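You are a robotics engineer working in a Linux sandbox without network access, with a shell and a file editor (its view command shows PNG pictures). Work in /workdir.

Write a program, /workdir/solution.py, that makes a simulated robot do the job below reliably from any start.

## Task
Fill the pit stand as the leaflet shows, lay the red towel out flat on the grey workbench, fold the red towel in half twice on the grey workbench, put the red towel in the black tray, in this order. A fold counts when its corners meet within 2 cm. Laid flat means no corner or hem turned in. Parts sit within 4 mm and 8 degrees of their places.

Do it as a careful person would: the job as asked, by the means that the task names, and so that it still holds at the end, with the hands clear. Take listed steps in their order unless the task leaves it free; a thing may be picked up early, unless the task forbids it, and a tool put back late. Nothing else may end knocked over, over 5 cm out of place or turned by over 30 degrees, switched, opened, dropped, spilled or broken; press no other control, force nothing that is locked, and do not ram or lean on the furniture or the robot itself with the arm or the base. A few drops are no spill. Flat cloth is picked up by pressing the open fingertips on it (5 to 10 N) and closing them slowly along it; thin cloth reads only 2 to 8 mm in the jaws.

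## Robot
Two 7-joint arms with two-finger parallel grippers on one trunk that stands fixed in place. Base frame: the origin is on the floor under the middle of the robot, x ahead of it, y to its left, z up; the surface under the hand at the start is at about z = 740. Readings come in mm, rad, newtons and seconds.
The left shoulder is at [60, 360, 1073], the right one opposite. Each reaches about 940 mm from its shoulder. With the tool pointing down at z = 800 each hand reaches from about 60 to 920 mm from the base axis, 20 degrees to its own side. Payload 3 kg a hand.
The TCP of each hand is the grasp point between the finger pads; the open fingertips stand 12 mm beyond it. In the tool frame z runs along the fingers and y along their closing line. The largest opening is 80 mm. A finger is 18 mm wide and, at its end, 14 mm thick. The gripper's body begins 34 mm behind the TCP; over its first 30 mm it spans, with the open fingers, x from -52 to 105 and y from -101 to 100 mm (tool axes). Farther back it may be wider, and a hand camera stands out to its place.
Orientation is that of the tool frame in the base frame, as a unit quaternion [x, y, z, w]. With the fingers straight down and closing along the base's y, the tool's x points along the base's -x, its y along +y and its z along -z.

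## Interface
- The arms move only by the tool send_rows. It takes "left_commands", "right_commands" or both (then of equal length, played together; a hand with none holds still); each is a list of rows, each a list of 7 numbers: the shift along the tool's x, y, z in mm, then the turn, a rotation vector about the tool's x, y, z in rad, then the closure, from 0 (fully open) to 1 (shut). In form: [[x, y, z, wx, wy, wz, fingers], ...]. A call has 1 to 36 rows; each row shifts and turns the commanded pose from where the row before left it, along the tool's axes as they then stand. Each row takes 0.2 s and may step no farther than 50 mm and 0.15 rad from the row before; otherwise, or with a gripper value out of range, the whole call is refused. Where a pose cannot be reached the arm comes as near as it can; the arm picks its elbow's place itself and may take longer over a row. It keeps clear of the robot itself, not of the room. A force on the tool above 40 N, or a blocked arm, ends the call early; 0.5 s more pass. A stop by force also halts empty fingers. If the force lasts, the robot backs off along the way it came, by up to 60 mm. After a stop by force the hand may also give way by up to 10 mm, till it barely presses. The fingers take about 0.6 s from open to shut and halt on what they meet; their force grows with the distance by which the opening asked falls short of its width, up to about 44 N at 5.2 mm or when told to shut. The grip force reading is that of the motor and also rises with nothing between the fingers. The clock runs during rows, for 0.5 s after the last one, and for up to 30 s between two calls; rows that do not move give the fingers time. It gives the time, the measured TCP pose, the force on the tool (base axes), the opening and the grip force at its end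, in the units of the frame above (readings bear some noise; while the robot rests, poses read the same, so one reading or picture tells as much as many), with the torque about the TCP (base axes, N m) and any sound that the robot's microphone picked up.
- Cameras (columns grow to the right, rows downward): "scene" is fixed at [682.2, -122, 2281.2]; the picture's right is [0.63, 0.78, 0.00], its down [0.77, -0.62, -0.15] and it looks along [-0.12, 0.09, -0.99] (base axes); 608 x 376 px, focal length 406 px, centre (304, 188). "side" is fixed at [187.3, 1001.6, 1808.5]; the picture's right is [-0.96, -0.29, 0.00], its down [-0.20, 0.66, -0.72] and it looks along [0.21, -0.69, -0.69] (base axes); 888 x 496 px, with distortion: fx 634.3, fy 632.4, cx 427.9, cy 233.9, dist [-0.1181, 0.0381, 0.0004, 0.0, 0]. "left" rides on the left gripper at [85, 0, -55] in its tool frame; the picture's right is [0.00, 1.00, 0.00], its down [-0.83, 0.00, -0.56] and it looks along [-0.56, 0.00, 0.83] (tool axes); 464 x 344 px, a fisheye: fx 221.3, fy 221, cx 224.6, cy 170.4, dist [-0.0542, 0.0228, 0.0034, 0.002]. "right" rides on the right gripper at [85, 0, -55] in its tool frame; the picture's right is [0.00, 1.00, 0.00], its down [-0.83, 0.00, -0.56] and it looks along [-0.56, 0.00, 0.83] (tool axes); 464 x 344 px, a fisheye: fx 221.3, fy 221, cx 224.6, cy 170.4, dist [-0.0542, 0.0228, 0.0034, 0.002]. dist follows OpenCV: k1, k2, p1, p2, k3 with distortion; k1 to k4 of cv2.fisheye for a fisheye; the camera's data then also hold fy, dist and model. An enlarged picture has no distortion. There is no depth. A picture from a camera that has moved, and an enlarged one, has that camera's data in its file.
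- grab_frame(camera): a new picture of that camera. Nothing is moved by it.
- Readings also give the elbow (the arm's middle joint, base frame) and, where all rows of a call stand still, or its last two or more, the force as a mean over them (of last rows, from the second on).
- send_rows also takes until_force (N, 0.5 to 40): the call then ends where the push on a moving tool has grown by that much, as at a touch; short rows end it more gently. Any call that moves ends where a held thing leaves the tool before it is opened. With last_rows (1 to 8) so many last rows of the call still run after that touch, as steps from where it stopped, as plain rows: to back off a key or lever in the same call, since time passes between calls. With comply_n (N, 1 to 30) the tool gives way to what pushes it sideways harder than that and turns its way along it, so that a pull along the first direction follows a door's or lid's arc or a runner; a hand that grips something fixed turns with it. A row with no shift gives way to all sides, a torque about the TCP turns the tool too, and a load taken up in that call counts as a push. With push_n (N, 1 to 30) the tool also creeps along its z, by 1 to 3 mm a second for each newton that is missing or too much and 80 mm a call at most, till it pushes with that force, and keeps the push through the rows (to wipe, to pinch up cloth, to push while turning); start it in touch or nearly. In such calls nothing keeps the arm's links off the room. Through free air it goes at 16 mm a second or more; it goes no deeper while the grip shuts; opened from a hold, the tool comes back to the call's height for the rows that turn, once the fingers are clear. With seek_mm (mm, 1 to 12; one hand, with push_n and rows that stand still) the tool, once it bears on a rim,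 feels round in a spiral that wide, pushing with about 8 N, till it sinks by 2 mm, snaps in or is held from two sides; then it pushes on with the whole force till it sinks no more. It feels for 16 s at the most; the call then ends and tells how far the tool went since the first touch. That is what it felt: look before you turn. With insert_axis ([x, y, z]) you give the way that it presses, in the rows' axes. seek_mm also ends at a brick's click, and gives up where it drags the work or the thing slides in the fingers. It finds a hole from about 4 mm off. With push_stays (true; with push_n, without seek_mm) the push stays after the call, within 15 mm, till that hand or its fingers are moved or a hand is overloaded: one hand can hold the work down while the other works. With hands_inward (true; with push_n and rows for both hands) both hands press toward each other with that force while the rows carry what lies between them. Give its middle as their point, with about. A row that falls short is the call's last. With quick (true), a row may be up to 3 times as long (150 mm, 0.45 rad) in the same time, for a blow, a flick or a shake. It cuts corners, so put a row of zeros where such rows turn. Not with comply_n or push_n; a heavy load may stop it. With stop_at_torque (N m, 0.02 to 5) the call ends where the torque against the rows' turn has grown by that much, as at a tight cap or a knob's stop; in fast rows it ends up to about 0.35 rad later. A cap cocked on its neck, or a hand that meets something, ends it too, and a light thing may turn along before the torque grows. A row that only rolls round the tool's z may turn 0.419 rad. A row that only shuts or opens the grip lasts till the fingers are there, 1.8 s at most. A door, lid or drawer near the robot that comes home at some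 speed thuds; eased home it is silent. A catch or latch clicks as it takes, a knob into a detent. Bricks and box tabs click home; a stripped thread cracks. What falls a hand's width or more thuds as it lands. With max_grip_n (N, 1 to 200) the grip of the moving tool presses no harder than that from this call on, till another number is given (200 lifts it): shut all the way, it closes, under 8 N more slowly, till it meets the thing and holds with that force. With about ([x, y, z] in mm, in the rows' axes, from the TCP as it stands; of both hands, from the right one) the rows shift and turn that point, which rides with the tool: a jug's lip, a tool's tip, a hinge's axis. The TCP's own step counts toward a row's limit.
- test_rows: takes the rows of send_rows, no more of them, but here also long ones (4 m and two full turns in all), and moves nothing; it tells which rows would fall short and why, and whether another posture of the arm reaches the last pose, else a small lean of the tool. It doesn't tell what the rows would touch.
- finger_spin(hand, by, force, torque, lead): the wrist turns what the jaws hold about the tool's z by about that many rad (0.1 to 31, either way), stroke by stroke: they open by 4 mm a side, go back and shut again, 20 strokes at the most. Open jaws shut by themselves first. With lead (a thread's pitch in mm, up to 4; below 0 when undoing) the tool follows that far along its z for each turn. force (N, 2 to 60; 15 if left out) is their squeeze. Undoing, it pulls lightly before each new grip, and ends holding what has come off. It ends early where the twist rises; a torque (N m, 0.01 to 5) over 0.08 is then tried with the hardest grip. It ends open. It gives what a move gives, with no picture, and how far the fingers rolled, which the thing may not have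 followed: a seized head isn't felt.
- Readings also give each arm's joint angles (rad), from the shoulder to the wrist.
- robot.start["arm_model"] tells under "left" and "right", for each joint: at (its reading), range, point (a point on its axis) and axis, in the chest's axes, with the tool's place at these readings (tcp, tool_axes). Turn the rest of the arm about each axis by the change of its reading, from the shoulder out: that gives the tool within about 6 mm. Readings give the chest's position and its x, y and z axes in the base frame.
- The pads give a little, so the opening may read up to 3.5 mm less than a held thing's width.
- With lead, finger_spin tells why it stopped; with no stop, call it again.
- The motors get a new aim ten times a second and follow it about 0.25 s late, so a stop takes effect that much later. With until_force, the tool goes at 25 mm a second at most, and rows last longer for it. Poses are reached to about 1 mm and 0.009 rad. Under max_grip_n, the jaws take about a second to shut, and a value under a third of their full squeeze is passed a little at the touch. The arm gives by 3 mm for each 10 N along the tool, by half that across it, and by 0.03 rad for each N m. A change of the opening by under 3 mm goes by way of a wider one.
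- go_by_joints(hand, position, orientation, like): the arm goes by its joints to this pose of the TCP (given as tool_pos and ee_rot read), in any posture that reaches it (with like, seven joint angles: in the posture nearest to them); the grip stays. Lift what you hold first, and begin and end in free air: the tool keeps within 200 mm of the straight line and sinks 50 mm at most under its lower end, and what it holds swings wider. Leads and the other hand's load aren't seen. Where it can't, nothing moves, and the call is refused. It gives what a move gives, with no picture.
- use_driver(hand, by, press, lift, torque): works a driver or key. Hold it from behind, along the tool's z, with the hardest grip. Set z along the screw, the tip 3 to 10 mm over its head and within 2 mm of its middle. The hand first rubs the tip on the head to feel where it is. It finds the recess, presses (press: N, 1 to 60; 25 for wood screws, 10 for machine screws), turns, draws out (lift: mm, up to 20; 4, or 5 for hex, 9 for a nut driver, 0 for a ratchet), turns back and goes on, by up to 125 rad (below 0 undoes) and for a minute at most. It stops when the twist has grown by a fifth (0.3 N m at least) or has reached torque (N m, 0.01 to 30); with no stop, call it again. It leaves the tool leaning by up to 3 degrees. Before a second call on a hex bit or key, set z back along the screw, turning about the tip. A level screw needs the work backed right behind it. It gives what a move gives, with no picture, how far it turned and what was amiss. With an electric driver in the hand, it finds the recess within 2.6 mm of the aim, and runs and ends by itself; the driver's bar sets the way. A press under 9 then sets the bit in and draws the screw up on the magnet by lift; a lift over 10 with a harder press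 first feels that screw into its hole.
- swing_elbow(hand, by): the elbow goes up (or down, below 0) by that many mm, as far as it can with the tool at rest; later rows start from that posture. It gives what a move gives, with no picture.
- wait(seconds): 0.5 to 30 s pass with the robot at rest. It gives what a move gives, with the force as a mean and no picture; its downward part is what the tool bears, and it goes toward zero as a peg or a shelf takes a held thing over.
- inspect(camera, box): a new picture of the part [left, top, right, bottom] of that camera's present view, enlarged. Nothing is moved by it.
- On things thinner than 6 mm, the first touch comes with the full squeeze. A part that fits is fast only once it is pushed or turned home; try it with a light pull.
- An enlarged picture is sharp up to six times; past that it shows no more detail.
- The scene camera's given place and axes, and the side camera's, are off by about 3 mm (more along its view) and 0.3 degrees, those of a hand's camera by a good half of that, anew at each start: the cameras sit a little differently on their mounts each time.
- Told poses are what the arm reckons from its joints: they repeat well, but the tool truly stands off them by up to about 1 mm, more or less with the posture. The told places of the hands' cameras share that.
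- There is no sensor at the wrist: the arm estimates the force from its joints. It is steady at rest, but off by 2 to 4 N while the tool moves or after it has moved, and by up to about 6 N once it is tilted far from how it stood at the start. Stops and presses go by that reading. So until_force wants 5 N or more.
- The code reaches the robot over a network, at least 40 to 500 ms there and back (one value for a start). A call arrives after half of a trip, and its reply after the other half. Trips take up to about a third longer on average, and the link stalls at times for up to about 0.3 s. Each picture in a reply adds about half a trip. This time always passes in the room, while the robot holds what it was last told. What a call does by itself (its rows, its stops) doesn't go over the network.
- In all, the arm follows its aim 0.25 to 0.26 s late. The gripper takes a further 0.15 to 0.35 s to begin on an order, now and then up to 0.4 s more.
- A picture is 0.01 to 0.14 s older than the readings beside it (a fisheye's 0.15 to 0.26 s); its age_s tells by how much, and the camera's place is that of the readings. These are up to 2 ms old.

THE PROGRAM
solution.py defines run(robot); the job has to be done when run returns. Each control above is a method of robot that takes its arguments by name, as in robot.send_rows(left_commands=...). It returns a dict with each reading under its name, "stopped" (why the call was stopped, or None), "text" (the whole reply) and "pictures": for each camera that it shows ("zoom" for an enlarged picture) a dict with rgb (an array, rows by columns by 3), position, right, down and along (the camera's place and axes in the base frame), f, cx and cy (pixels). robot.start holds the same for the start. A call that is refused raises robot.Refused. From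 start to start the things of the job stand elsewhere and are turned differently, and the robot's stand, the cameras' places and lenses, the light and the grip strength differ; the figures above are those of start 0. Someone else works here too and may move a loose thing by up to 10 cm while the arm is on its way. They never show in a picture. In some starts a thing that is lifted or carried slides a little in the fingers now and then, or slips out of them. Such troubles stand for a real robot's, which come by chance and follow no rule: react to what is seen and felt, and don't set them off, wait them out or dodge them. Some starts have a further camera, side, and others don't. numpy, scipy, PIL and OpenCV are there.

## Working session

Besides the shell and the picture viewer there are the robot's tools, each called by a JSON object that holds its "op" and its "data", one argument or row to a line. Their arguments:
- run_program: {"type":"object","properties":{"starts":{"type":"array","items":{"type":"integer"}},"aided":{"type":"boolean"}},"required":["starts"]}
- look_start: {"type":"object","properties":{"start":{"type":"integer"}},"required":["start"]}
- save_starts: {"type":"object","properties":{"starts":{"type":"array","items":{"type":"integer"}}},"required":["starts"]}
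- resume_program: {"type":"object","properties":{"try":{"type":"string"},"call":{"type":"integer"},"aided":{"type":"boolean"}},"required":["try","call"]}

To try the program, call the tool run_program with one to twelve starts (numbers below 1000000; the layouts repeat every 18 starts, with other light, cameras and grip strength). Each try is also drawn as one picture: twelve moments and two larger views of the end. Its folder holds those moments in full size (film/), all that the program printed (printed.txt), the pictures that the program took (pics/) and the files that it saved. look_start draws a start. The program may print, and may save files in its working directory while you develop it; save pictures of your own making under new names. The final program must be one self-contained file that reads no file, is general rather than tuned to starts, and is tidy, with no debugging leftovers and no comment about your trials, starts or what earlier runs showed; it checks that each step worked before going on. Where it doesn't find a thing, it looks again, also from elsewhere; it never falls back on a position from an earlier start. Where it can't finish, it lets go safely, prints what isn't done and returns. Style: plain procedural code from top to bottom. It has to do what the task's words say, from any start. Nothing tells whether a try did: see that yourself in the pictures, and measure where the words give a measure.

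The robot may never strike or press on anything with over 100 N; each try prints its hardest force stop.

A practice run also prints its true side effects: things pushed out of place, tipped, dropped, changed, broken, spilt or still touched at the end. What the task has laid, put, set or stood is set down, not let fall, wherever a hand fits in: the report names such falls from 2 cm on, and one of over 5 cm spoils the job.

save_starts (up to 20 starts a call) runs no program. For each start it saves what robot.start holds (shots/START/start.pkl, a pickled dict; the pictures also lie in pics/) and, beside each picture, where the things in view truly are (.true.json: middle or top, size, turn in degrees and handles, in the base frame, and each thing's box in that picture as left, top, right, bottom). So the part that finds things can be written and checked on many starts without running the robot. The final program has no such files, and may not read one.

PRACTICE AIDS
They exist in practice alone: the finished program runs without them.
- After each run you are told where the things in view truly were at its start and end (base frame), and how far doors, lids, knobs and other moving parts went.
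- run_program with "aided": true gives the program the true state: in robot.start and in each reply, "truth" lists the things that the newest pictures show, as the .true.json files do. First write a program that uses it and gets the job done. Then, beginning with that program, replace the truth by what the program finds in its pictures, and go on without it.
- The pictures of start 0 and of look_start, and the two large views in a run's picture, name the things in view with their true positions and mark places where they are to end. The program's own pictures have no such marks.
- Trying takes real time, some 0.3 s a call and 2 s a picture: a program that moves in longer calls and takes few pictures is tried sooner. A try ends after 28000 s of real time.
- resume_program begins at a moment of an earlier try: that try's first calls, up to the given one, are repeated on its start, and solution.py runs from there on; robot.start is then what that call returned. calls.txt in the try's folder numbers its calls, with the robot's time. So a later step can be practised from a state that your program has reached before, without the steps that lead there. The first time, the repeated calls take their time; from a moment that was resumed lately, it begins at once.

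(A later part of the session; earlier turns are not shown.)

View /workdir/tmp/scenes0.png

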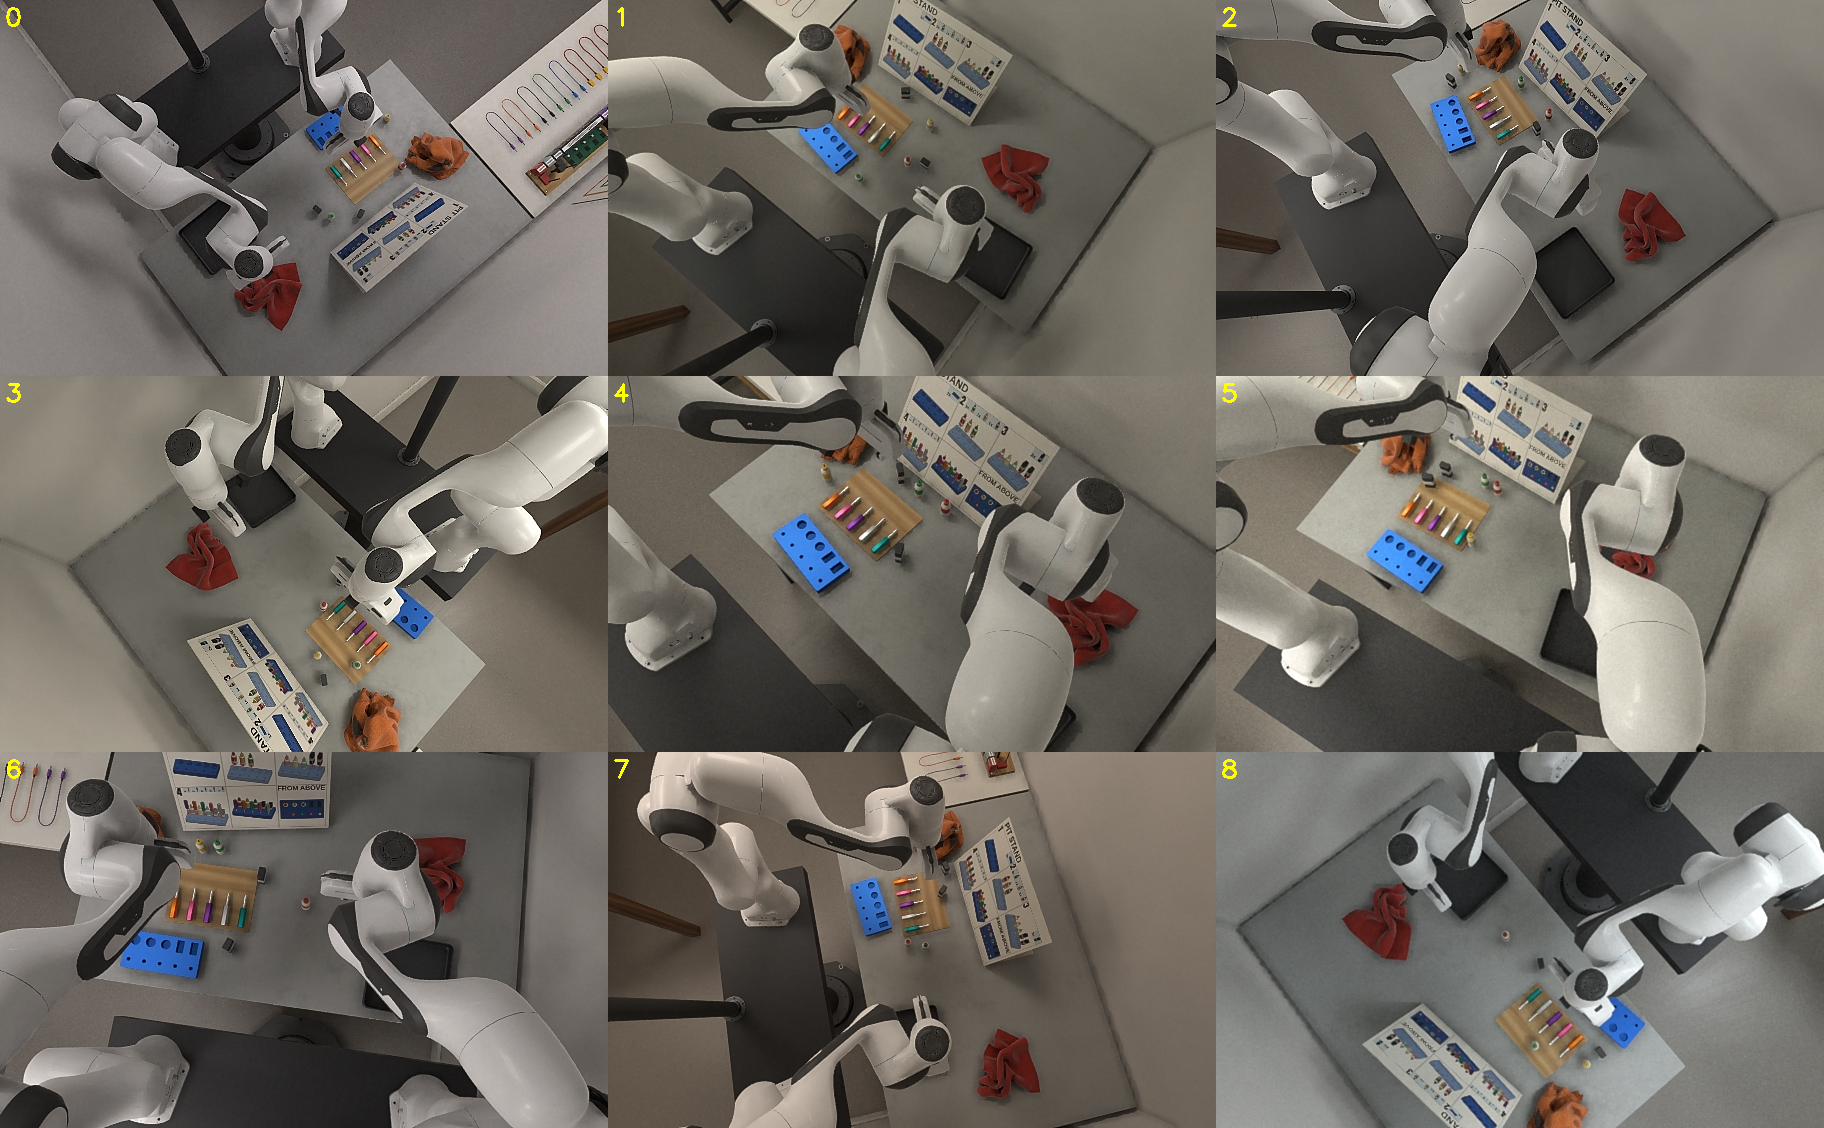

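View /workdir/tmp/scenes1.png

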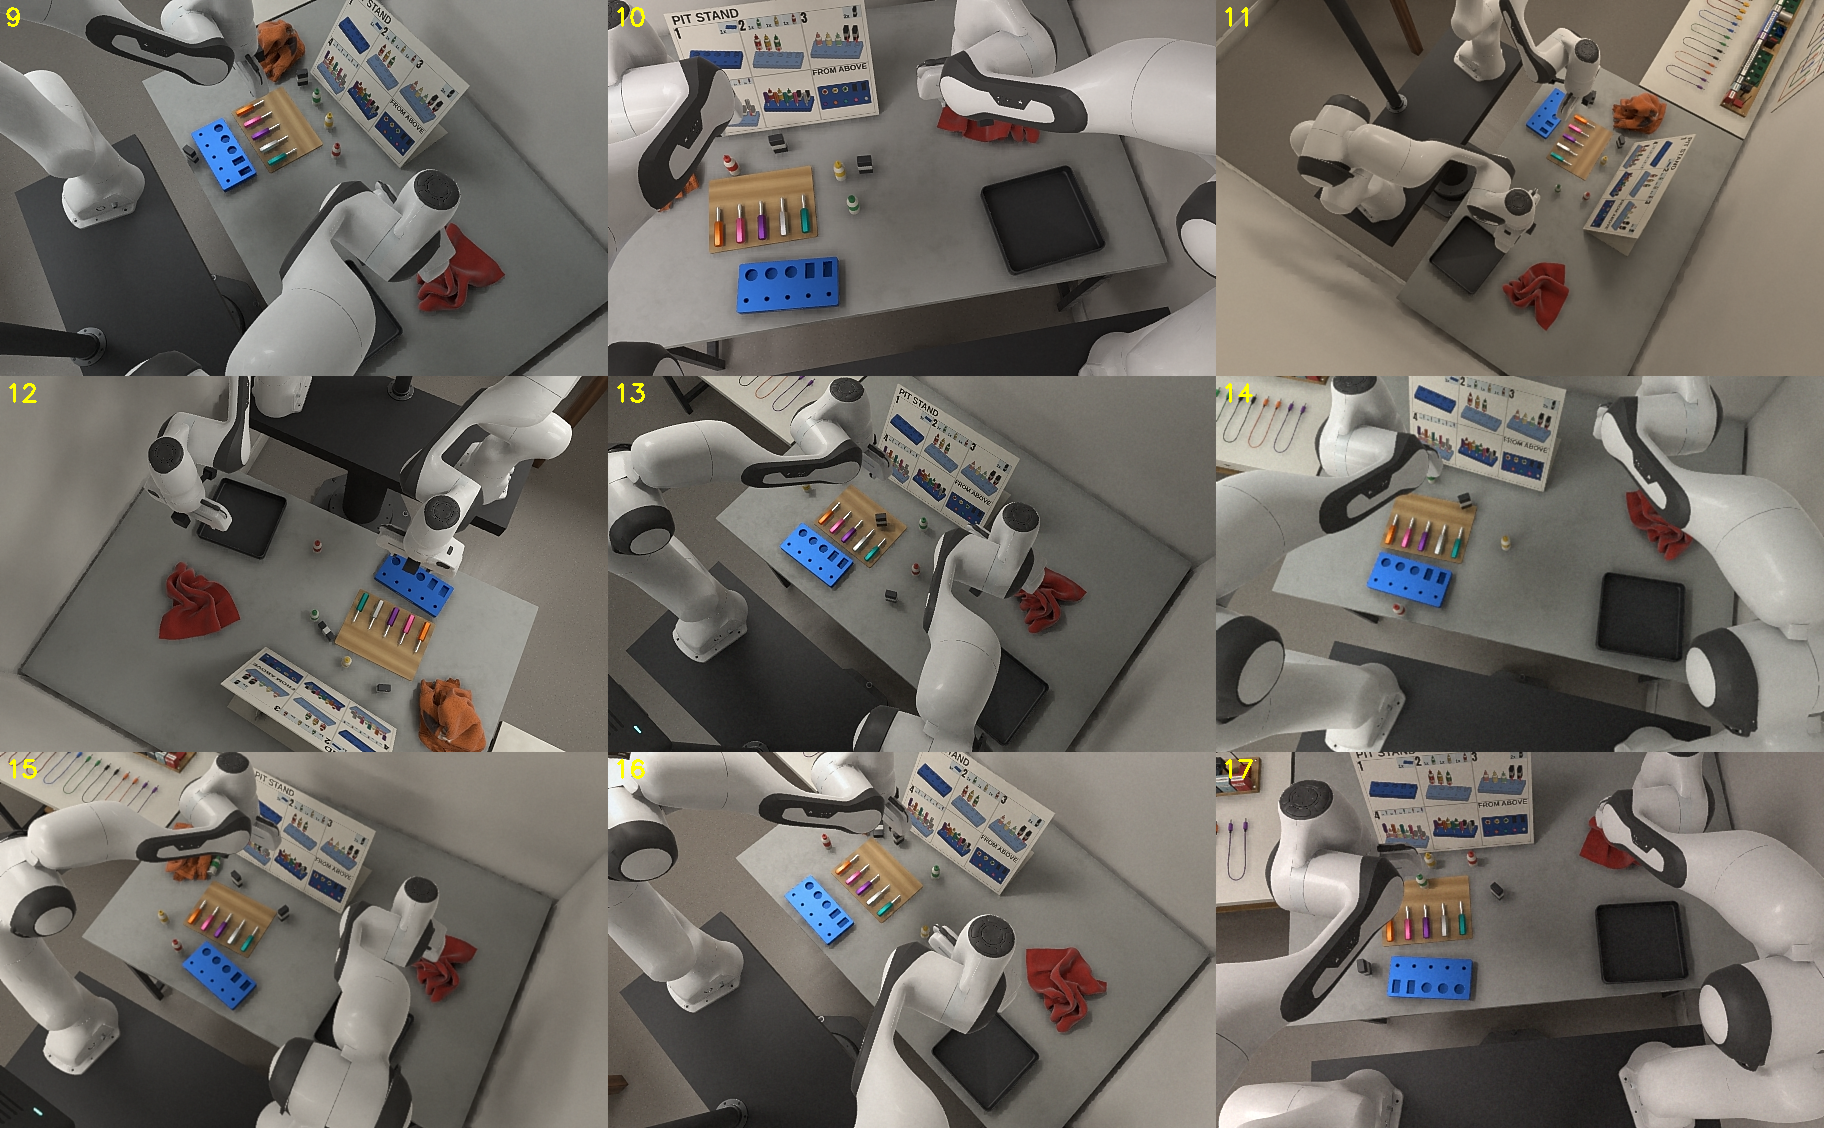

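```bash
cd /workdir; cat > tmp/truth.py <<'E'
import json,glob
def truth(s):
    out={}
    for f in sorted(glob.glob(f'/workdir/shots/{s}/pics/*.true.json')):
        for t in json.load(open(f))['things']:
            k=(t['name'],tuple(t.get('centre',t.get('top'))))
            out[k]={a:b for a,b in t.items() if a!='box'}
    return list(out.values())
if __name__=='__main__':
    for s in range(18):
        print('---',s)
        for t in truth(s):
            print('  ',t['name'],[int(x) for x in t.get('centre',t.get('top'))],[int(x) for x in t.get('size',[])],t.get('yaw',''),t.get('tilt',''),t.get('lies_open',''))
E
python3 tmp/truth.py
```

```text
--- 0
   pit stand [379, 261, 751] [210, 104, 22] -93.0 0 
   red oil tube [669, 347, 785] [25, 25, 78] -147.0 0 
   yellow oil tube [491, 424, 779] [25, 25, 78] -97.0 0 
   green oil tube [648, 20, 779] [25, 25, 78] -144.0 0 
   hard case battery [595, -4, 769] [18, 33, 58] 101.0 0 
   hard case battery [709, 110, 769] [18, 33, 58] 22.0 0 
   purple nut driver [546, 240, 754] [19, 16, 92] -90.0 90 
   orange nut driver [546, 336, 754] [19, 16, 92] -90.0 90 
   teal nut driver [546, 144, 754] [19, 16, 92] -90.0 90 
   pink nut driver [546, 288, 754] [19, 16, 92] -90.0 90 
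   silver nut driver [546, 192, 754] [19, 16, 92] -90.0 90 
   red towel [719, -340, 758] []   0.38
   grey workbench [720, -10, 740] [1230, 820] 90.0  
   towel tray [438, -352, 744] [214, 204] -89.0  
   pit kit board [580, 240, 743] [240, 180, 6] -90.0 0 
   black tray [438, -352, 755] [220, 210, 30] -89.0 0 
--- 1
   pit stand [455, 257, 751] [210, 104, 22] -100.0 0 
   red oil tube [576, -14, 779] [25, 25, 78] -140.0 0 
   yellow oil tube [736, 9, 779] [25, 25, 78] 77.0 0 
   green oil tube [426, 83, 779] [25, 25, 78] 127.0 0 
   hard case battery [610, -66, 769] [18, 33, 58] 3.0 0 
   hard case battery [776, 153, 769] [18, 33, 58] -141.0 0 
   purple nut driver [596, 190, 754] [19, 16, 92] -90.0 90 
   orange nut driver [596, 286, 754] [19, 16, 92] -90.0 90 
   teal nut driver [596, 94, 754] [19, 16, 92] -90.0 90 
   pink nut driver [596, 238, 754] [19, 16, 92] -90.0 90 
   silver nut driver [596, 142, 754] [19, 16, 92] -90.0 90 
   red towel [773, -359, 759] []   0.39
   grey workbench [770, -60, 740] [1230, 820] 90.0  
   towel tray [493, -435, 744] [214, 204] -85.0  
   pit kit board [630, 190, 743] [240, 180, 6] -90.0 0 
   black tray [493, -435, 755] [220, 210, 30] -85.0 0 
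--- 2
   pit stand [446, 336, 751] [210, 104, 22] -101.0 0 
   red oil tube [754, 160, 779] [25, 25, 78] -25.0 0 
   yellow oil tube [591, 508, 779] [25, 25, 78] -92.0 0 
   green oil tube [744, 327, 779] [25, 25, 78] 42.0 0 
   hard case battery [530, 484, 769] [18, 33, 58] -163.0 0 
   hard case battery [687, 141, 769] [18, 33, 58] -6.0 0 
   purple nut driver [596, 290, 754] [19, 16, 92] -90.0 90 
   orange nut driver [596, 386, 754] [19, 16, 92] -90.0 90 
   teal nut driver [596, 194, 754] [19, 16, 92] -90.0 90 
   pink nut driver [596, 338, 754] [19, 16, 92] -90.0 90 
   silver nut driver [596, 242, 754] [19, 16, 92] -90.0 90 
   red towel [778, -360, 759] []   0.38
   grey workbench [770, 40, 740] [1230, 820] 90.0  
   towel tray [489, -333, 744] [214, 204] -89.0  
   black tray [489, -333, 755] [220, 210, 30] -89.0 0 
   pit kit board [630, 290, 743] [240, 180, 6] -90.0 0 
--- 3
   pit stand [326, 386, 751] [210, 104, 22] -86.0 0 
   red oil tube [520, 205, 779] [25, 25, 78] -15.0 0 
   yellow oil tube [646, 308, 779] [25, 25, 78] 105.0 0 
   green oil tube [576, 413, 785] [25, 25, 78] -38.0 0 
   hard case battery [683, 375, 769] [18, 33, 58] 145.0 0 
   hard case battery [410, 178, 769] [18, 33, 58] -75.0 0 
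   purple nut driver [496, 340, 754] [19, 16, 92] -90.0 90 
   orange nut driver [496, 436, 754] [19, 16, 92] -90.0 90 
   teal nut driver [496, 244, 754] [19, 16, 92] -90.0 90 
   pink nut driver [496, 388, 754] [19, 16, 92] -90.0 90 
   silver nut driver [496, 292, 754] [19, 16, 92] -90.0 90 
   red towel [700, -229, 759] []   0.42
   grey workbench [670, 90, 740] [1230, 820] 90.0  
   towel tray [393, -282, 744] [214, 204] -96.0  
   pit kit board [530, 340, 743] [240, 180, 6] -90.0 0 
   pit stand leaflet [840, 264, 873] [420, 193, 265] -95.0 0 
--- 4
   pit stand [387, 262, 751] [210, 104, 22] -97.0 0 
   red oil tube [724, 90, 779] [25, 25, 78] 100.0 0 
   yellow oil tube [573, 404, 779] [25, 25, 78] 76.0 0 
   green oil tube [717, 183, 779] [25, 25, 78] -37.0 0 
   hard case battery [543, 86, 769] [18, 33, 58] -61.0 0 
   hard case battery [718, 257, 769] [18, 33, 58] 145.0 0 
   purple nut driver [546, 240, 754] [19, 16, 92] -90.0 90 
   orange nut driver [546, 336, 754] [19, 16, 92] -90.0 90 
   teal nut driver [546, 144, 754] [19, 16, 92] -90.0 90 
   pink nut driver [546, 288, 754] [19, 16, 92] -90.0 90 
   silver nut driver [546, 192, 754] [19, 16, 92] -90.0 90 
   red towel [735, -366, 758] []   0.36
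   grey workbench [720, -10, 740] [1230, 820] 90.0  
   towel tray [435, -377, 744] [214, 204] -91.0  
   pit kit board [580, 240, 743] [240, 180, 6] -90.0 0 
   black tray [435, -377, 755] [220, 210, 30] -91.0 0 
--- 5
   pit stand [332, 299, 751] [210, 104, 22] -95.0 0 
   red oil tube [669, 175, 779] [25, 25, 78] 86.0 0 
   yellow oil tube [480, 156, 779] [25, 25, 78] 0.0 0 
   green oil tube [673, 223, 779] [25, 25, 78] 12.0 0 
   hard case battery [586, 377, 775] [18, 33, 58] -158.0 0 
   hard case battery [650, 355, 769] [18, 33, 58] 6.0 0 
   purple nut driver [496, 290, 754] [19, 16, 92] -90.0 90 
   orange nut driver [496, 386, 754] [19, 16, 92] -90.0 90 
   teal nut driver [496, 194, 754] [19, 16, 92] -90.0 90 
   pink nut driver [496, 338, 754] [19, 16, 92] -90.0 90 
   silver nut driver [496, 242, 754] [19, 16, 92] -90.0 90 
   red towel [686, -277, 758] []   0.37
   grey workbench [670, 40, 740] [1230, 820] 90.0  
   towel tray [397, -271, 744] [214, 204] -80.0  
   pit kit board [530, 290, 743] [240, 180, 6] -90.0 0 
   pit stand leaflet [835, 201, 873] [420, 193, 265] -95.0 0 
--- 6
   pit stand [347, 393, 751] [210, 104, 22] -91.0 0 
   red oil tube [540, 24, 779] [25, 25, 78] 47.0 0 
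   yellow oil tube [662, 339, 779] [25, 25, 78] -126.0 0 
   green oil tube [667, 289, 779] [25, 25, 78] -157.0 0 
   hard case battery [601, 156, 769] [18, 33, 58] 86.0 0 
   hard case battery [394, 214, 769] [18, 33, 58] 71.0 0 
   purple nut driver [496, 290, 754] [19, 16, 92] -90.0 90 
   orange nut driver [496, 386, 754] [19, 16, 92] -90.0 90 
   teal nut driver [496, 194, 754] [19, 16, 92] -90.0 90 
   pink nut driver [496, 338, 754] [19, 16, 92] -90.0 90 
   silver nut driver [496, 242, 754] [19, 16, 92] -90.0 90 
   red towel [681, -319, 758] []   0.36
   grey workbench [670, 40, 740] [1230, 820] 90.0  
   towel tray [382, -278, 744] [214, 204] -92.0  
   pit kit board [530, 290, 743] [240, 180, 6] -90.0 0 
   black tray [382, -278, 755] [220, 210, 30] -92.0 0 
--- 7
   pit stand [394, 264, 751] [210, 104, 22] -85.0 0 
   red oil tube [500, 91, 779] [25, 25, 78] 121.0 0 
   yellow oil tube [577, 465, 779] [25, 25, 78] -32.0 0 
   green oil tube [559, 64, 779] [25, 25, 78] 178.0 0 
   hard case battery [669, 254, 775] [18, 33, 58] 131.0 0 
   hard case battery [704, 344, 769] [18, 33, 58] -167.0 0 
   purple nut driver [546, 240, 754] [19, 16, 92] -90.0 90 
   orange nut driver [546, 336, 754] [19, 16, 92] -90.0 90 
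   teal nut driver [546, 144, 754] [19, 16, 92] -90.0 90 
   pink nut driver [546, 288, 754] [19, 16, 92] -90.0 90 
   silver nut driver [546, 192, 754] [19, 16, 92] -90.0 90 
   red towel [723, -408, 759] []   0.35
   grey workbench [720, -10, 740] [1230, 820] 90.0  
   towel tray [438, -249, 744] [214, 204] -93.0  
   black tray [438, -249, 755] [220, 210, 30] -93.0 0 
   pit kit board [580, 240, 743] [240, 180, 6] -90.0 0 
--- 8
   pit stand [436, 435, 751] [210, 104, 22] -81.0 0 
   red oil tube [534, 42, 779] [25, 25, 78] -47.0 0 
   yellow oil tube [592, 502, 779] [25, 25, 78] -127.0 0 
   green oil tube [678, 362, 785] [25, 25, 78] 145.0 0 
   hard case battery [504, 181, 769] [18, 33, 58] -31.0 0 
   hard case battery [536, 504, 769] [18, 33, 58] 175.0 0 
   purple nut driver [596, 340, 754] [19, 16, 92] -88.0 90 
   orange nut driver [593, 436, 754] [19, 16, 92] -88.0 90 
   teal nut driver [600, 244, 754] [19, 16, 92] -88.0 90 
   pink nut driver [595, 388, 754] [19, 16, 92] -88.0 90 
   silver nut driver [598, 292, 754] [19, 16, 92] -88.0 90 
   red towel [791, -252, 758] []   0.38
   grey workbench [770, 90, 740] [1230, 820] 90.0  
   towel tray [515, -200, 744] [214, 204] -85.0  
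   black tray [515, -200, 755] [220, 210, 30] -85.0 0 
   pit kit board [630, 342, 743] [240, 180, 6] -88.0 0 
--- 9
   pit stand [355, 290, 751] [210, 104, 22] -90.0 0 
   red oil tube [630, 122, 779] [25, 25, 78] 15.0 0 
   yellow oil tube [665, 214, 779] [25, 25, 78] 144.0 0 
   green oil tube [678, 304, 779] [25, 25, 78] 95.0 0 
   hard case battery [275, 328, 769] [18, 33, 58] 21.0 0 
   hard case battery [681, 389, 769] [18, 33, 58] 72.0 0 
   purple nut driver [496, 290, 754] [19, 16, 92] -90.0 90 
   orange nut driver [496, 386, 754] [19, 16, 92] -90.0 90 
   teal nut driver [496, 194, 754] [19, 16, 92] -90.0 90 
   pink nut driver [496, 338, 754] [19, 16, 92] -90.0 90 
   silver nut driver [496, 242, 754] [19, 16, 92] -90.0 90 
   red towel [686, -309, 758] []   0.37
   grey workbench [670, 40, 740] [1230, 820] 90.0  
   towel tray [395, -267, 744] [214, 204] -87.0  
   pit kit board [530, 290, 743] [240, 180, 6] -90.0 0 
   black tray [395, -267, 755] [220, 210, 30] -87.0 0 
--- 10
   pit stand [338, 290, 751] [210, 104, 22] -95.0 0 
   red oil tube [637, 399, 779] [25, 25, 78] -152.0 0 
   yellow oil tube [581, 153, 779] [25, 25, 78] 77.0 0 
   green oil tube [492, 132, 779] [25, 25, 78] 115.0 0 
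   hard case battery [588, 93, 769] [18, 33, 58] -4.0 0 
   hard case battery [677, 289, 769] [18, 33, 58] 3.0 0 
   purple nut driver [496, 340, 754] [19, 16, 92] -90.0 90 
   orange nut driver [496, 436, 754] [19, 16, 92] -90.0 90 
   teal nut driver [496, 244, 754] [19, 16, 92] -90.0 90 
   pink nut driver [496, 388, 754] [19, 16, 92] -90.0 90 
   silver nut driver [496, 292, 754] [19, 16, 92] -90.0 90 
   red towel [680, -238, 760] []   0.37
   grey workbench [670, 90, 740] [1230, 820] 90.0  
   towel tray [394, -277, 744] [214, 204] -84.0  
   pit kit board [530, 340, 743] [240, 180, 6] -90.0 0 
   black tray [394, -277, 755] [220, 210, 30] -84.0 0 
--- 11
   pit stand [407, 298, 751] [210, 104, 22] -95.0 0 
   red oil tube [706, 58, 779] [25, 25, 78] -171.0 0 
   yellow oil tube [693, 219, 779] [25, 25, 78] -133.0 0 
   green oil tube [598, 27, 779] [25, 25, 78] 68.0 0 
   hard case battery [521, 443, 769] [18, 33, 58] 21.0 0 
   hard case battery [711, 327, 769] [18, 33, 58] -136.0 0 
   purple nut driver [546, 240, 754] [19, 16, 92] -90.0 90 
   orange nut driver [546, 336, 754] [19, 16, 92] -90.0 90 
   teal nut driver [546, 144, 754] [19, 16, 92] -90.0 90 
   pink nut driver [546, 288, 754] [19, 16, 92] -90.0 90 
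   silver nut driver [546, 192, 754] [19, 16, 92] -90.0 90 
   red towel [717, -341, 759] []   0.37
   grey workbench [720, -10, 740] [1230, 820] 90.0  
   towel tray [446, -360, 744] [214, 204] -95.0  
   pit kit board [580, 240, 743] [240, 180, 6] -90.0 0 
   black tray [446, -360, 755] [220, 210, 30] -95.0 0 
--- 12
   pit stand [458, 304, 751] [210, 104, 22] 82.0 0 
   red oil tube [488, 3, 779] [25, 25, 78] 92.0 0 
   yellow oil tube [756, 224, 779] [25, 25, 78] 127.0 0 
   green oil tube [678, 88, 779] [25, 25, 78] -8.0 0 
   hard case battery [777, 343, 769] [18, 33, 58] 23.0 0 
   hard case battery [702, 137, 756] [18, 33, 58] 154.0 90 
   purple nut driver [596, 290, 754] [19, 16, 92] -90.0 90 
   orange nut driver [596, 386, 754] [19, 16, 92] -90.0 90 
   teal nut driver [596, 194, 754] [19, 16, 92] -90.0 90 
   pink nut driver [596, 338, 754] [19, 16, 92] -90.0 90 
   silver nut driver [596, 242, 754] [19, 16, 92] -90.0 90 
   red towel [786, -249, 758] []   0.37
   grey workbench [770, 40, 740] [1230, 820] 90.0  
   towel tray [500, -246, 744] [214, 204] -84.0  
   pit kit board [630, 290, 743] [240, 180, 6] -90.0 0 
   black tray [500, -246, 755] [220, 210, 30] -84.0 0 
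--- 13
   pit stand [368, 272, 751] [210, 104, 22] -88.0 0 
   red oil tube [518, 3, 779] [25, 25, 78] -6.0 0 
   yellow oil tube [515, 455, 779] [25, 25, 78] -14.0 0 
   green oil tube [648, 81, 779] [25, 25, 78] 54.0 0 
   hard case battery [409, 6, 769] [18, 33, 58] -154.0 0 
   hard case battery [575, 189, 775] [18, 33, 58] 45.0 0 
   purple nut driver [496, 240, 754] [19, 16, 92] -90.0 90 
   orange nut driver [496, 336, 754] [19, 16, 92] -90.0 90 
   teal nut driver [496, 144, 754] [19, 16, 92] -90.0 90 
   pink nut driver [496, 288, 754] [19, 16, 92] -90.0 90 
   silver nut driver [496, 192, 754] [19, 16, 92] -90.0 90 
   red towel [695, -327, 760] []   0.33
   grey workbench [670, -10, 740] [1230, 820] 90.0  
   towel tray [389, -389, 744] [214, 204] -90.0  
   pit kit board [530, 240, 743] [240, 180, 6] -90.0 0 
   pit stand leaflet [815, 144, 873] [420, 193, 265] -87.0 0 
--- 14
   pit stand [364, 344, 751] [210, 104, 22] -94.0 0 
   red oil tube [275, 341, 779] [25, 25, 78] 6.0 0 
   yellow oil tube [518, 110, 779] [25, 25, 78] -44.0 0 
   green oil tube [676, 372, 779] [25, 25, 78] -170.0 0 
   hard case battery [615, 252, 775] [18, 33, 58] -147.0 0 
   hard case battery [646, 452, 769] [18, 33, 58] 162.0 0 
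   purple nut driver [496, 340, 754] [19, 16, 92] -90.0 90 
   orange nut driver [496, 436, 754] [19, 16, 92] -90.0 90 
   teal nut driver [496, 244, 754] [19, 16, 92] -90.0 90 
   pink nut driver [496, 388, 754] [19, 16, 92] -90.0 90 
   silver nut driver [496, 292, 754] [19, 16, 92] -90.0 90 
   red towel [682, -316, 759] []   0.34
   grey workbench [670, 90, 740] [1230, 820] 90.0  
   towel tray [397, -284, 744] [214, 204] -87.0  
   pit kit board [530, 340, 743] [240, 180, 6] -90.0 0 
   pit stand leaflet [822, 242, 873] [420, 193, 265] -95.0 0 
--- 15
   pit stand [351, 114, 751] [210, 104, 22] -102.0 0 
   red oil tube [364, 268, 779] [25, 25, 78] 78.0 0 
   yellow oil tube [423, 361, 779] [25, 25, 78] -43.0 0 
   green oil tube [670, 334, 753] [25, 25, 78] -80.0 90 
   hard case battery [648, 236, 769] [18, 33, 58] -18.0 0 
   hard case battery [614, 44, 769] [18, 33, 58] 69.0 0 
   purple nut driver [496, 190, 754] [19, 16, 92] -90.0 90 
   orange nut driver [496, 286, 754] [19, 16, 92] -90.0 90 
   teal nut driver [496, 94, 754] [19, 16, 92] -90.0 90 
   pink nut driver [496, 238, 754] [19, 16, 92] -90.0 90 
   silver nut driver [496, 142, 754] [19, 16, 92] -90.0 90 
   red towel [692, -433, 758] []   0.37
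   grey workbench [670, -60, 740] [1230, 820] 90.0  
   towel tray [413, -332, 744] [214, 204] -93.0  
   black tray [413, -332, 755] [220, 210, 30] -93.0 0 
   pit stand leaflet [822, 93, 873] [420, 193, 265] -95.0 0 
--- 16
   pit stand [383, 282, 751] [210, 104, 22] -92.0 0 
   red oil tube [546, 433, 779] [25, 25, 78] 160.0 0 
   yellow oil tube [561, 4, 779] [25, 25, 78] 46.0 0 
   green oil tube [719, 118, 779] [25, 25, 78] 142.0 0 
   hard case battery [704, 366, 749] [18, 33, 58] 130.0 90 
   hard case battery [724, 289, 769] [18, 33, 58] 86.0 0 
   purple nut driver [546, 240, 754] [19, 16, 92] -90.0 90 
   orange nut driver [546, 336, 754] [19, 16, 92] -90.0 90 
   teal nut driver [546, 144, 754] [19, 16, 92] -90.0 90 
   pink nut driver [546, 288, 754] [19, 16, 92] -90.0 90 
   silver nut driver [546, 192, 754] [19, 16, 92] -90.0 90 
   red towel [731, -392, 758] []   0.38
   grey workbench [720, -10, 740] [1230, 820] 90.0  
   towel tray [436, -356, 744] [214, 204] -90.0  
   pit kit board [580, 240, 743] [240, 180, 6] -90.0 0 
   pit stand leaflet [888, 154, 873] [420, 193, 265] -83.0 0 
--- 17
   pit stand [342, 185, 751] [210, 104, 22] 82.0 0 
   red oil tube [655, 54, 779] [25, 25, 78] -23.0 0 
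   yellow oil tube [660, 168, 779] [25, 25, 78] 30.0 0 
   green oil tube [602, 191, 785] [25, 25, 78] -96.0 0 
   hard case battery [383, 349, 769] [18, 33, 58] 97.0 0 
   hard case battery [556, -6, 769] [18, 33, 58] 130.0 0 
   purple nut driver [496, 190, 754] [19, 16, 92] -90.0 90 
   orange nut driver [496, 286, 754] [19, 16, 92] -90.0 90 
   teal nut driver [496, 94, 754] [19, 16, 92] -90.0 90 
   pink nut driver [496, 238, 754] [19, 16, 92] -90.0 90 
   silver nut driver [496, 142, 754] [19, 16, 92] -90.0 90 
   red towel [671, -391, 759] []   0.38
   grey workbench [670, -60, 740] [1230, 820] 90.0  
   towel tray [386, -367, 744] [214, 204] -92.0  
   black tray [386, -367, 755] [220, 210, 30] -92.0 0 
   pit kit board [530, 190, 743] [240, 180, 6] -90.0 0 
```

```bash
cd /workdir; cat > solution.py <<'E'
import numpy as np, cv2, pickle
def run(robot):
    def sv(n,r,c='zoom'):
        p=r['pictures'][c]; cv2.imwrite(n+'.png',p['rgb'][:,:,::-1]); print(n,{k:(v if k!='rgb' else v.shape) for k,v in p.items()})
    r=robot.inspect(camera='scene',box=[50,0,280,140]); sv('leaf',r); print(r['text']); print(r.keys())
    r=robot.send_rows(left_commands=[[10,20,0,0,0,0,0]]*12,right_commands=[[20,-25,0,0,0,0,0]]*12); print(r['text']); print(r.keys(), r['pictures'].keys())
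    r=robot.inspect(camera='scene',box=[50,0,280,140]); sv('leaf2',r)
    r=robot.inspect(camera='scene',box=[190,55,280,120]); sv('leaf3',r)
    r=robot.inspect(camera='scene',box=[130,60,220,130]); sv('leaf4',r)
    r=robot.inspect(camera='scene',box=[65,70,160,140]); sv('leaf5',r)
    r=robot.inspect(camera='scene',box=[120,0,270,80]); sv('leaf6',r)
    r=robot.inspect(camera='scene',box=[80,120,290,330]); sv('kit',r)
    r=robot.inspect(camera='scene',box=[300,40,460,170]); sv('towel',r)
    r=robot.inspect(camera='left',box=[130,60,330,220]); sv('lz',r)
    r=robot.grab_frame(camera='left'); print(r['text'])
E
```

```text
(no output)
```

{"op": "run_program", "data": {
  "starts": [10],
  "aided": true
}}

```text
start 10: the program ran to its end; ended at 4 s after 11 calls; force stops 0; side effects: none; picture: runs/002_start10/film.png
truly, at the start (base frame, mm): pit stand middle [338.0, 290.0, 751.0], turned -95.0 degrees; red oil tube middle [637.0, 399.0, 779.0], turned -152.0 degrees; yellow oil tube middle [581.0, 153.0, 779.0], turned 77.0 degrees; green oil tube middle [492.0, 132.0, 779.0], turned 115.0 degrees; hard case battery middle [588.0, 93.0, 769.0], turned -4.0 degrees; hard case battery middle [677.0, 289.0, 769.0], turned 3.0 degrees; purple nut driver middle [496.0, 340.0, 754.0], turned -90.0 degrees; orange nut driver middle [496.0, 436.0, 754.0], turned -90.0 degrees; teal nut driver middle [496.0, 244.0, 754.0], turned -90.0 degrees; pink nut driver middle [496.0, 388.0, 754.0], turned -90.0 degrees; silver nut driver middle [496.0, 292.0, 754.0], turned -90.0 degrees; red towel middle [680.0, -238.0, 760.0], its own corners [[657.0, -218.0, 743.0], [593.0, -320.0, 743.0], [814.0, -295.0, 744.0], [676.0, -93.0, 744.0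]], 37% lying open; grey workbench top [670.0, 90.0, 740.0], turned 90.0 degrees; towel tray top [394.0, -277.0, 744.0], turned -84.0 degrees; pit kit board middle [530.0, 340.0, 743.0], turned -90.0 degrees; black tray middle [394.0, -277.0, 755.0], turned -84.0 degrees
truly, at the end (base frame, mm): pit stand middle [338.0, 290.0, 751.0], turned -95.0 degrees; red oil tube middle [637.0, 399.0, 779.0], turned -152.0 degrees; yellow oil tube middle [581.0, 153.0, 779.0], turned 77.0 degrees; green oil tube middle [492.0, 132.0, 779.0], turned 115.0 degrees; hard case battery middle [588.0, 93.0, 769.0], turned -4.0 degrees; hard case battery middle [677.0, 289.0, 769.0], turned 3.0 degrees; purple nut driver middle [496.0, 340.0, 754.0], turned -90.0 degrees; orange nut driver middle [496.0, 436.0, 754.0], turned -90.0 degrees; teal nut driver middle [496.0, 244.0, 754.0], turned -90.0 degrees; pink nut driver middle [496.0, 388.0, 754.0], turned -90.0 degrees; silver nut driver middle [496.0, 292.0, 754.0], turned -90.0 degrees; red towel middle [680.0, -238.0, 760.0], its own corners [[657.0, -218.0, 743.0], [593.0, -320.0, 743.0], [814.0, -295.0, 744.0], [676.0, -93.0, 744.0]], 37% lying open; grey workbench top [670.0, 90.0, 740.0], turned 90.0 degrees; towel tray top [394.0, -277.0, 744.0], turned -84.0 degrees; black tray middle [394.0, -277.0, 755.0], turned -84.0 degrees; orange t-shirt middle [670.0, 584.0, 775.0], its own corners (two of the hem, then the upper outer ends) [[674.0, 665.0, 742.0], [693.0, 589.0, 741.0], [571.0, 568.0, 741.0], [743.0, 645.0, 743.0]], the middle of its top edge [617.0, 492.0, 742.0], 17% lying open
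t_torque', 'left_width', 'left_gripper_force', 'left_joint angles', 'left_elbow', 'right_tool_pos', 'right_ee_rot', 'right_ft_force', 'right_ft_torque', 'right_width', 'right_gripper_force', 'right_joint angles', 'right_elbow', "left joints allow a turn about the tool's z of", "right joints allow a turn about the tool's z of", 'chest position', 'chest axes', 'truth', 'pictures']) dict_keys([])
leaf2 {'position': array([  27.9,   74.6, 1830.9]), 'right': array([-0.1656, -0.9862,  0.    ]), 'down': array([-0.896 ,  0.1504, -0.4179]), 'along': array([ 0.4121, -0.0692, -0.9085]), 'f': 1365.4, 'cx': 671.4, 'cy': 497.0, 'age_s': 0.096, 'rgb': (376, 608, 3)}
leaf3 {'position': array([  27.9,   74.6, 1830.9]), 'right': array([-0.1656, -0.9862,  0.    ]), 'down': array([-0.896 ,  0.1504, -0.4179]), 'along': array([ 0.4121, -0.0692, -0.9085]), 'f': 2987.9, 'cx': 703.1, 'cy': 769.4, 'age_s': 0.106, 'rgb': (376, 608, 3)}
leaf4 {'position': array([  27.9,   74.6, 1830.9]), 'right': array([-0.1656, -0.9862,  0.    ]), 'down': array([-0.896 ,  0.1504, -0.4179]), 'along': array([ 0.4121, -0.0692, -0.9085]), 'f': 2774.5, 'cx': 996.9, 'cy': 687.5, 'age_s': 0.083, 'rgb': (376, 608, 3)}
leaf5 {'position': array([  27.9,   74.6, 1830.9]), 'right': array([-0.1656, -0.9862,  0.    ]), 'down': array([-0.896 ,  0.1504, -0.4179]), 'along': array([ 0.4121, -0.0692, -0.9085]), 'f': 2774.5, 'cx': 1332.6, 'cy': 633.8, 'age_s': 0.093, 'rgb': (376, 608, 3)}
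leaf6 {'position': array([  27.9,   74.6, 1830.9]), 'right': array([-0.1656, -0.9862,  0.    ]), 'down': array([-0.896 ,  0.1504, -0.4179]), 'along': array([ 0.4121, -0.0692, -0.9085]), 'f': 2093.7, 'cx': 745.8, 'cy': 762.0, 'age_s': 0.083, 'rgb': (376, 608, 3)}
kit {'position': array([  27.9,   74.6, 1830.9]), 'right': array([-0.1656, -0.9862,  0.    ]), 'down': array([-0.896 ,  0.1504, -0.4179]), 'along': array([ 0.4121, -0.0692, -0.9085]), 'f': 924.8, 'cx': 517.1, 'cy': 121.8, 'age_s': 0.103, 'rgb': (376, 608, 3)}
towel {'position': array([  27.9,   74.6, 1830.9]), 'right': array([-0.1656, -0.9862,  0.    ]), 'down': array([-0.896 ,  0.1504, -0.4179]), 'along': array([ 0.4121, -0.0692, -0.9085]), 'f': 1494.0, 'cx': 84.2, 'cy': 428.1, 'age_s': 0.113, 'rgb': (376, 608, 3)}
lz {'position': array([ 328.6,  612.8, 1128.9]), 'right': array([-2.2e-03,  1.0e+00, -3.0e-04]), 'down': array([0.8272, 0.0019, 0.5619]), 'along': array([ 0.5619,  0.0009, -0.8272]), 'f': 420.9, 'cx': 216.8, 'cy': 308.4, 'age_s': 0.186, 'rgb': (464, 464, 3)}
taken
```

```bash
cd /workdir/runs/002_start10; ls . pics film; head -c 3500 printed.txt; cat calls.txt; python3 -c "
import cv2,numpy as np
n=['leaf2','leaf3','leaf4','leaf5','leaf6','kit','towel','leaf']
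im=[cv2.imread(x+'.png') for x in n]
cv2.imwrite('/workdir/tmp/a.png',np.vstack([np.hstack(im[i:i+2]) for i in (0,2,4,6)]))"
```

```text
.:
calls.txt
film
film.png
kit.png
leaf.png
leaf2.png
leaf3.png
leaf4.png
leaf5.png
leaf6.png
lz.png
pics
printed.txt
solution.py
towel.png

film:
00_0s.png
01_0s.png
02_0s.png
03_0s.png
04_0s.png
05_0s.png
06_4s.png
07_4s.png
08_4s.png
09_4s.png
10_4s.png
11_4s.png

pics:
000_left.json
000_left.png
000_right.json
000_right.png
000_scene.json
000_scene.png
000_side.json
000_side.png
001_zoom.json
001_zoom.png
003_zoom.json
003_zoom.png
004_zoom.json
004_zoom.png
005_zoom.json
005_zoom.png
006_zoom.json
006_zoom.png
007_zoom.json
007_zoom.png
008_zoom.json
008_zoom.png
009_zoom.json
009_zoom.png
010_zoom.json
010_zoom.png
011_left.json
011_left.png
leaf {'position': array([  27.9,   74.6, 1830.9]), 'right': array([-0.1656, -0.9862,  0.    ]), 'down': array([-0.896 ,  0.1504, -0.4179]), 'along': array([ 0.4121, -0.0692, -0.9085]), 'f': 1365.4, 'cx': 671.4, 'cy': 497.0, 'age_s': 0.095, 'rgb': (376, 608, 3)}
2.64 times; it has an f, cx and cy of its own
dict_keys(['stopped', 'text', '2.64 times; it has an f, cx and cy of its own', 'truth', 'pictures'])
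time_s: 3.1
left_tool_pos: [414.4, 613.2, 1074.5]
left_ee_rot: [-0.001, 1.0, -0.001, 0.001]
left_ft_force: [-0.1, -0.5, 0.8]
left_ft_torque: [-0.08, 0.01, 0.03]
left_width: 80.1
left_gripper_force: 0.1
left_joint angles: [-0.262, -0.36, -0.337, 2.423, -0.131, 1.065, -0.513]
left_elbow: [16.1, 376.0, 1396.1]
right_tool_pos: [333.2, -427.6, 1008.8]
right_ee_rot: [-0.001, 1.0, 0.002, 0.001]
right_ft_force: [-0.2, -0.2, -0.3]
right_ft_torque: [0.07, 0.11, -0.05]
right_width: 80.1
right_gripper_force: 0.0
right_joint angles: [-0.031, -0.845, -0.234, 2.95, -0.199, 1.031, -0.087]
right_elbow: [-124.0, -373.0, 1343.1]
left joints allow a turn about the tool's z of: [3.84, -2.793]
right joints allow a turn about the tool's z of: [3.142, -4.363]
chest position: [0.1, 0.0, 1072.8]
chest axes: [[1.0, -0.0001, -0.0001], [0.0001, 1.0, 0.0], [0.0001, 0.0, 1.0]]
dict_keys(['stopped', 'text', 'time_s', 'left_tool_pos', 'left_ee_rot', 'left_ft_force', 'left_ft_torque', 'left_width', 'left_gripper_force', 'left_joint angles', 'left_elbow', 'right_tool_pos', 'right_ee_rot', 'right_ft_force', 'right_ft_torque', 'right_width', 'right_gripper_force', 'right_joint angles', 'right_elbow', "left joints allow a turn about the tool's z of", "right joints allow a turn about the tool's z of", 'chest position', 'chest axes', 'truth', 'pictures']) dict_keys([])
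leaf2 {'position': array([  27.9,   74.6, 1830.9]), 'right': array([-0.1656, -0.9862,  0.    ]), 'down': array([-0.896 ,  0.1504, -0.4179]), 'along': array([ 0.4121, -0.0692, -0.9085]), 'f': 1365.4, 'cx': 671.4, 'cy': 497.0, 'age_s': 0.096, 'rgb': (376, 608, 3)}
leaf3 {'position': array([  27.9,   74.6, 1830.9]), 'right': array([-0.1656, -0.9862,  0.    ]), 'down': array([-0.896 ,  0.1504, -0.4179]), 'along': array([ 0.4121, -0.0692, -0.9085]), 'f': 2987.9, 'cx': 703.1, 'cy': 769.4, 'age_s': 0.106, 'rgb': (376, 608, 3)}
leaf4 {'position': array([  27.9,   74.6, 1830.9]), 'right': array([-0.1656, -0.9862,  0.    ]), 'down': array([-0.896 ,  0.1504, -0.4179]), 'along': array([ 0.4121, -0.0692, -0.9085]), 'f': 2774.5, 'cx': 996.9, 'cy': 687.5, 'age_s': 0.083, 'rgb': (376, 608, 3)}
leaf5 {'position': array([  27.9,   74.6, 1830.9]), 'right': array([-0.1656, -0.9862,  0.    ]), 'down': array([-0.896 ,  0.1504, -0.4179]), 'along': array([ 0.4121, -0.0692, -0.9085]), 'f': 2774.5, 'cx': 1332.6, 'cy': 633.8, 'age_s': 0.093, 'rgb': (376, 608, 3)}
leaf6 {'position': array([  27.9,   74.6, 1830.9]), 'right': array([-0.1656, -0.9862,  0.    ]), 'down': array([-0.896 ,  0.1504, -0.4179]), 'along': array([ 0.4121, -0.0692, -0.9085]), 'f': 2093.7, 'cx': 745.8, 'cy': 762.0, 'age_s': 0.083, 'rgb': (376, 608, 3)}
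kit {'position': array([  27.9,   74.6, 1830.9]), 'right': array([-0.1656, -0.9862,  0.    ]), 'down': array([-0.896 ,  0.1504, -0.4179]), 'along': array([ 0.4121, -0.0692, -0.9085]), 'f': 924.8, 'cx': 517.1, 'cy': 121.8, 'age_s': 0.103, 'rgb': (376, 608, 3)}
towel {'position': array([  27.9,   74.6, 1830.9]), 'right': array([-0.1656, -0.9862,  0.    ]), 'down': array([-0.896 ,  0.1504, -0.4179]), 'along': array([ 0.4121 0.1 s inspect
2 3.1 s send_rows
3 3.1 s inspect
4 3.3 s inspect
5 3.4 s inspect
6 3.5 s inspect
7 3.6 s inspect
8 3.7 s inspect
9 3.8 s inspect
10 3.9 s inspect
11 4.0 s grab_frame
```

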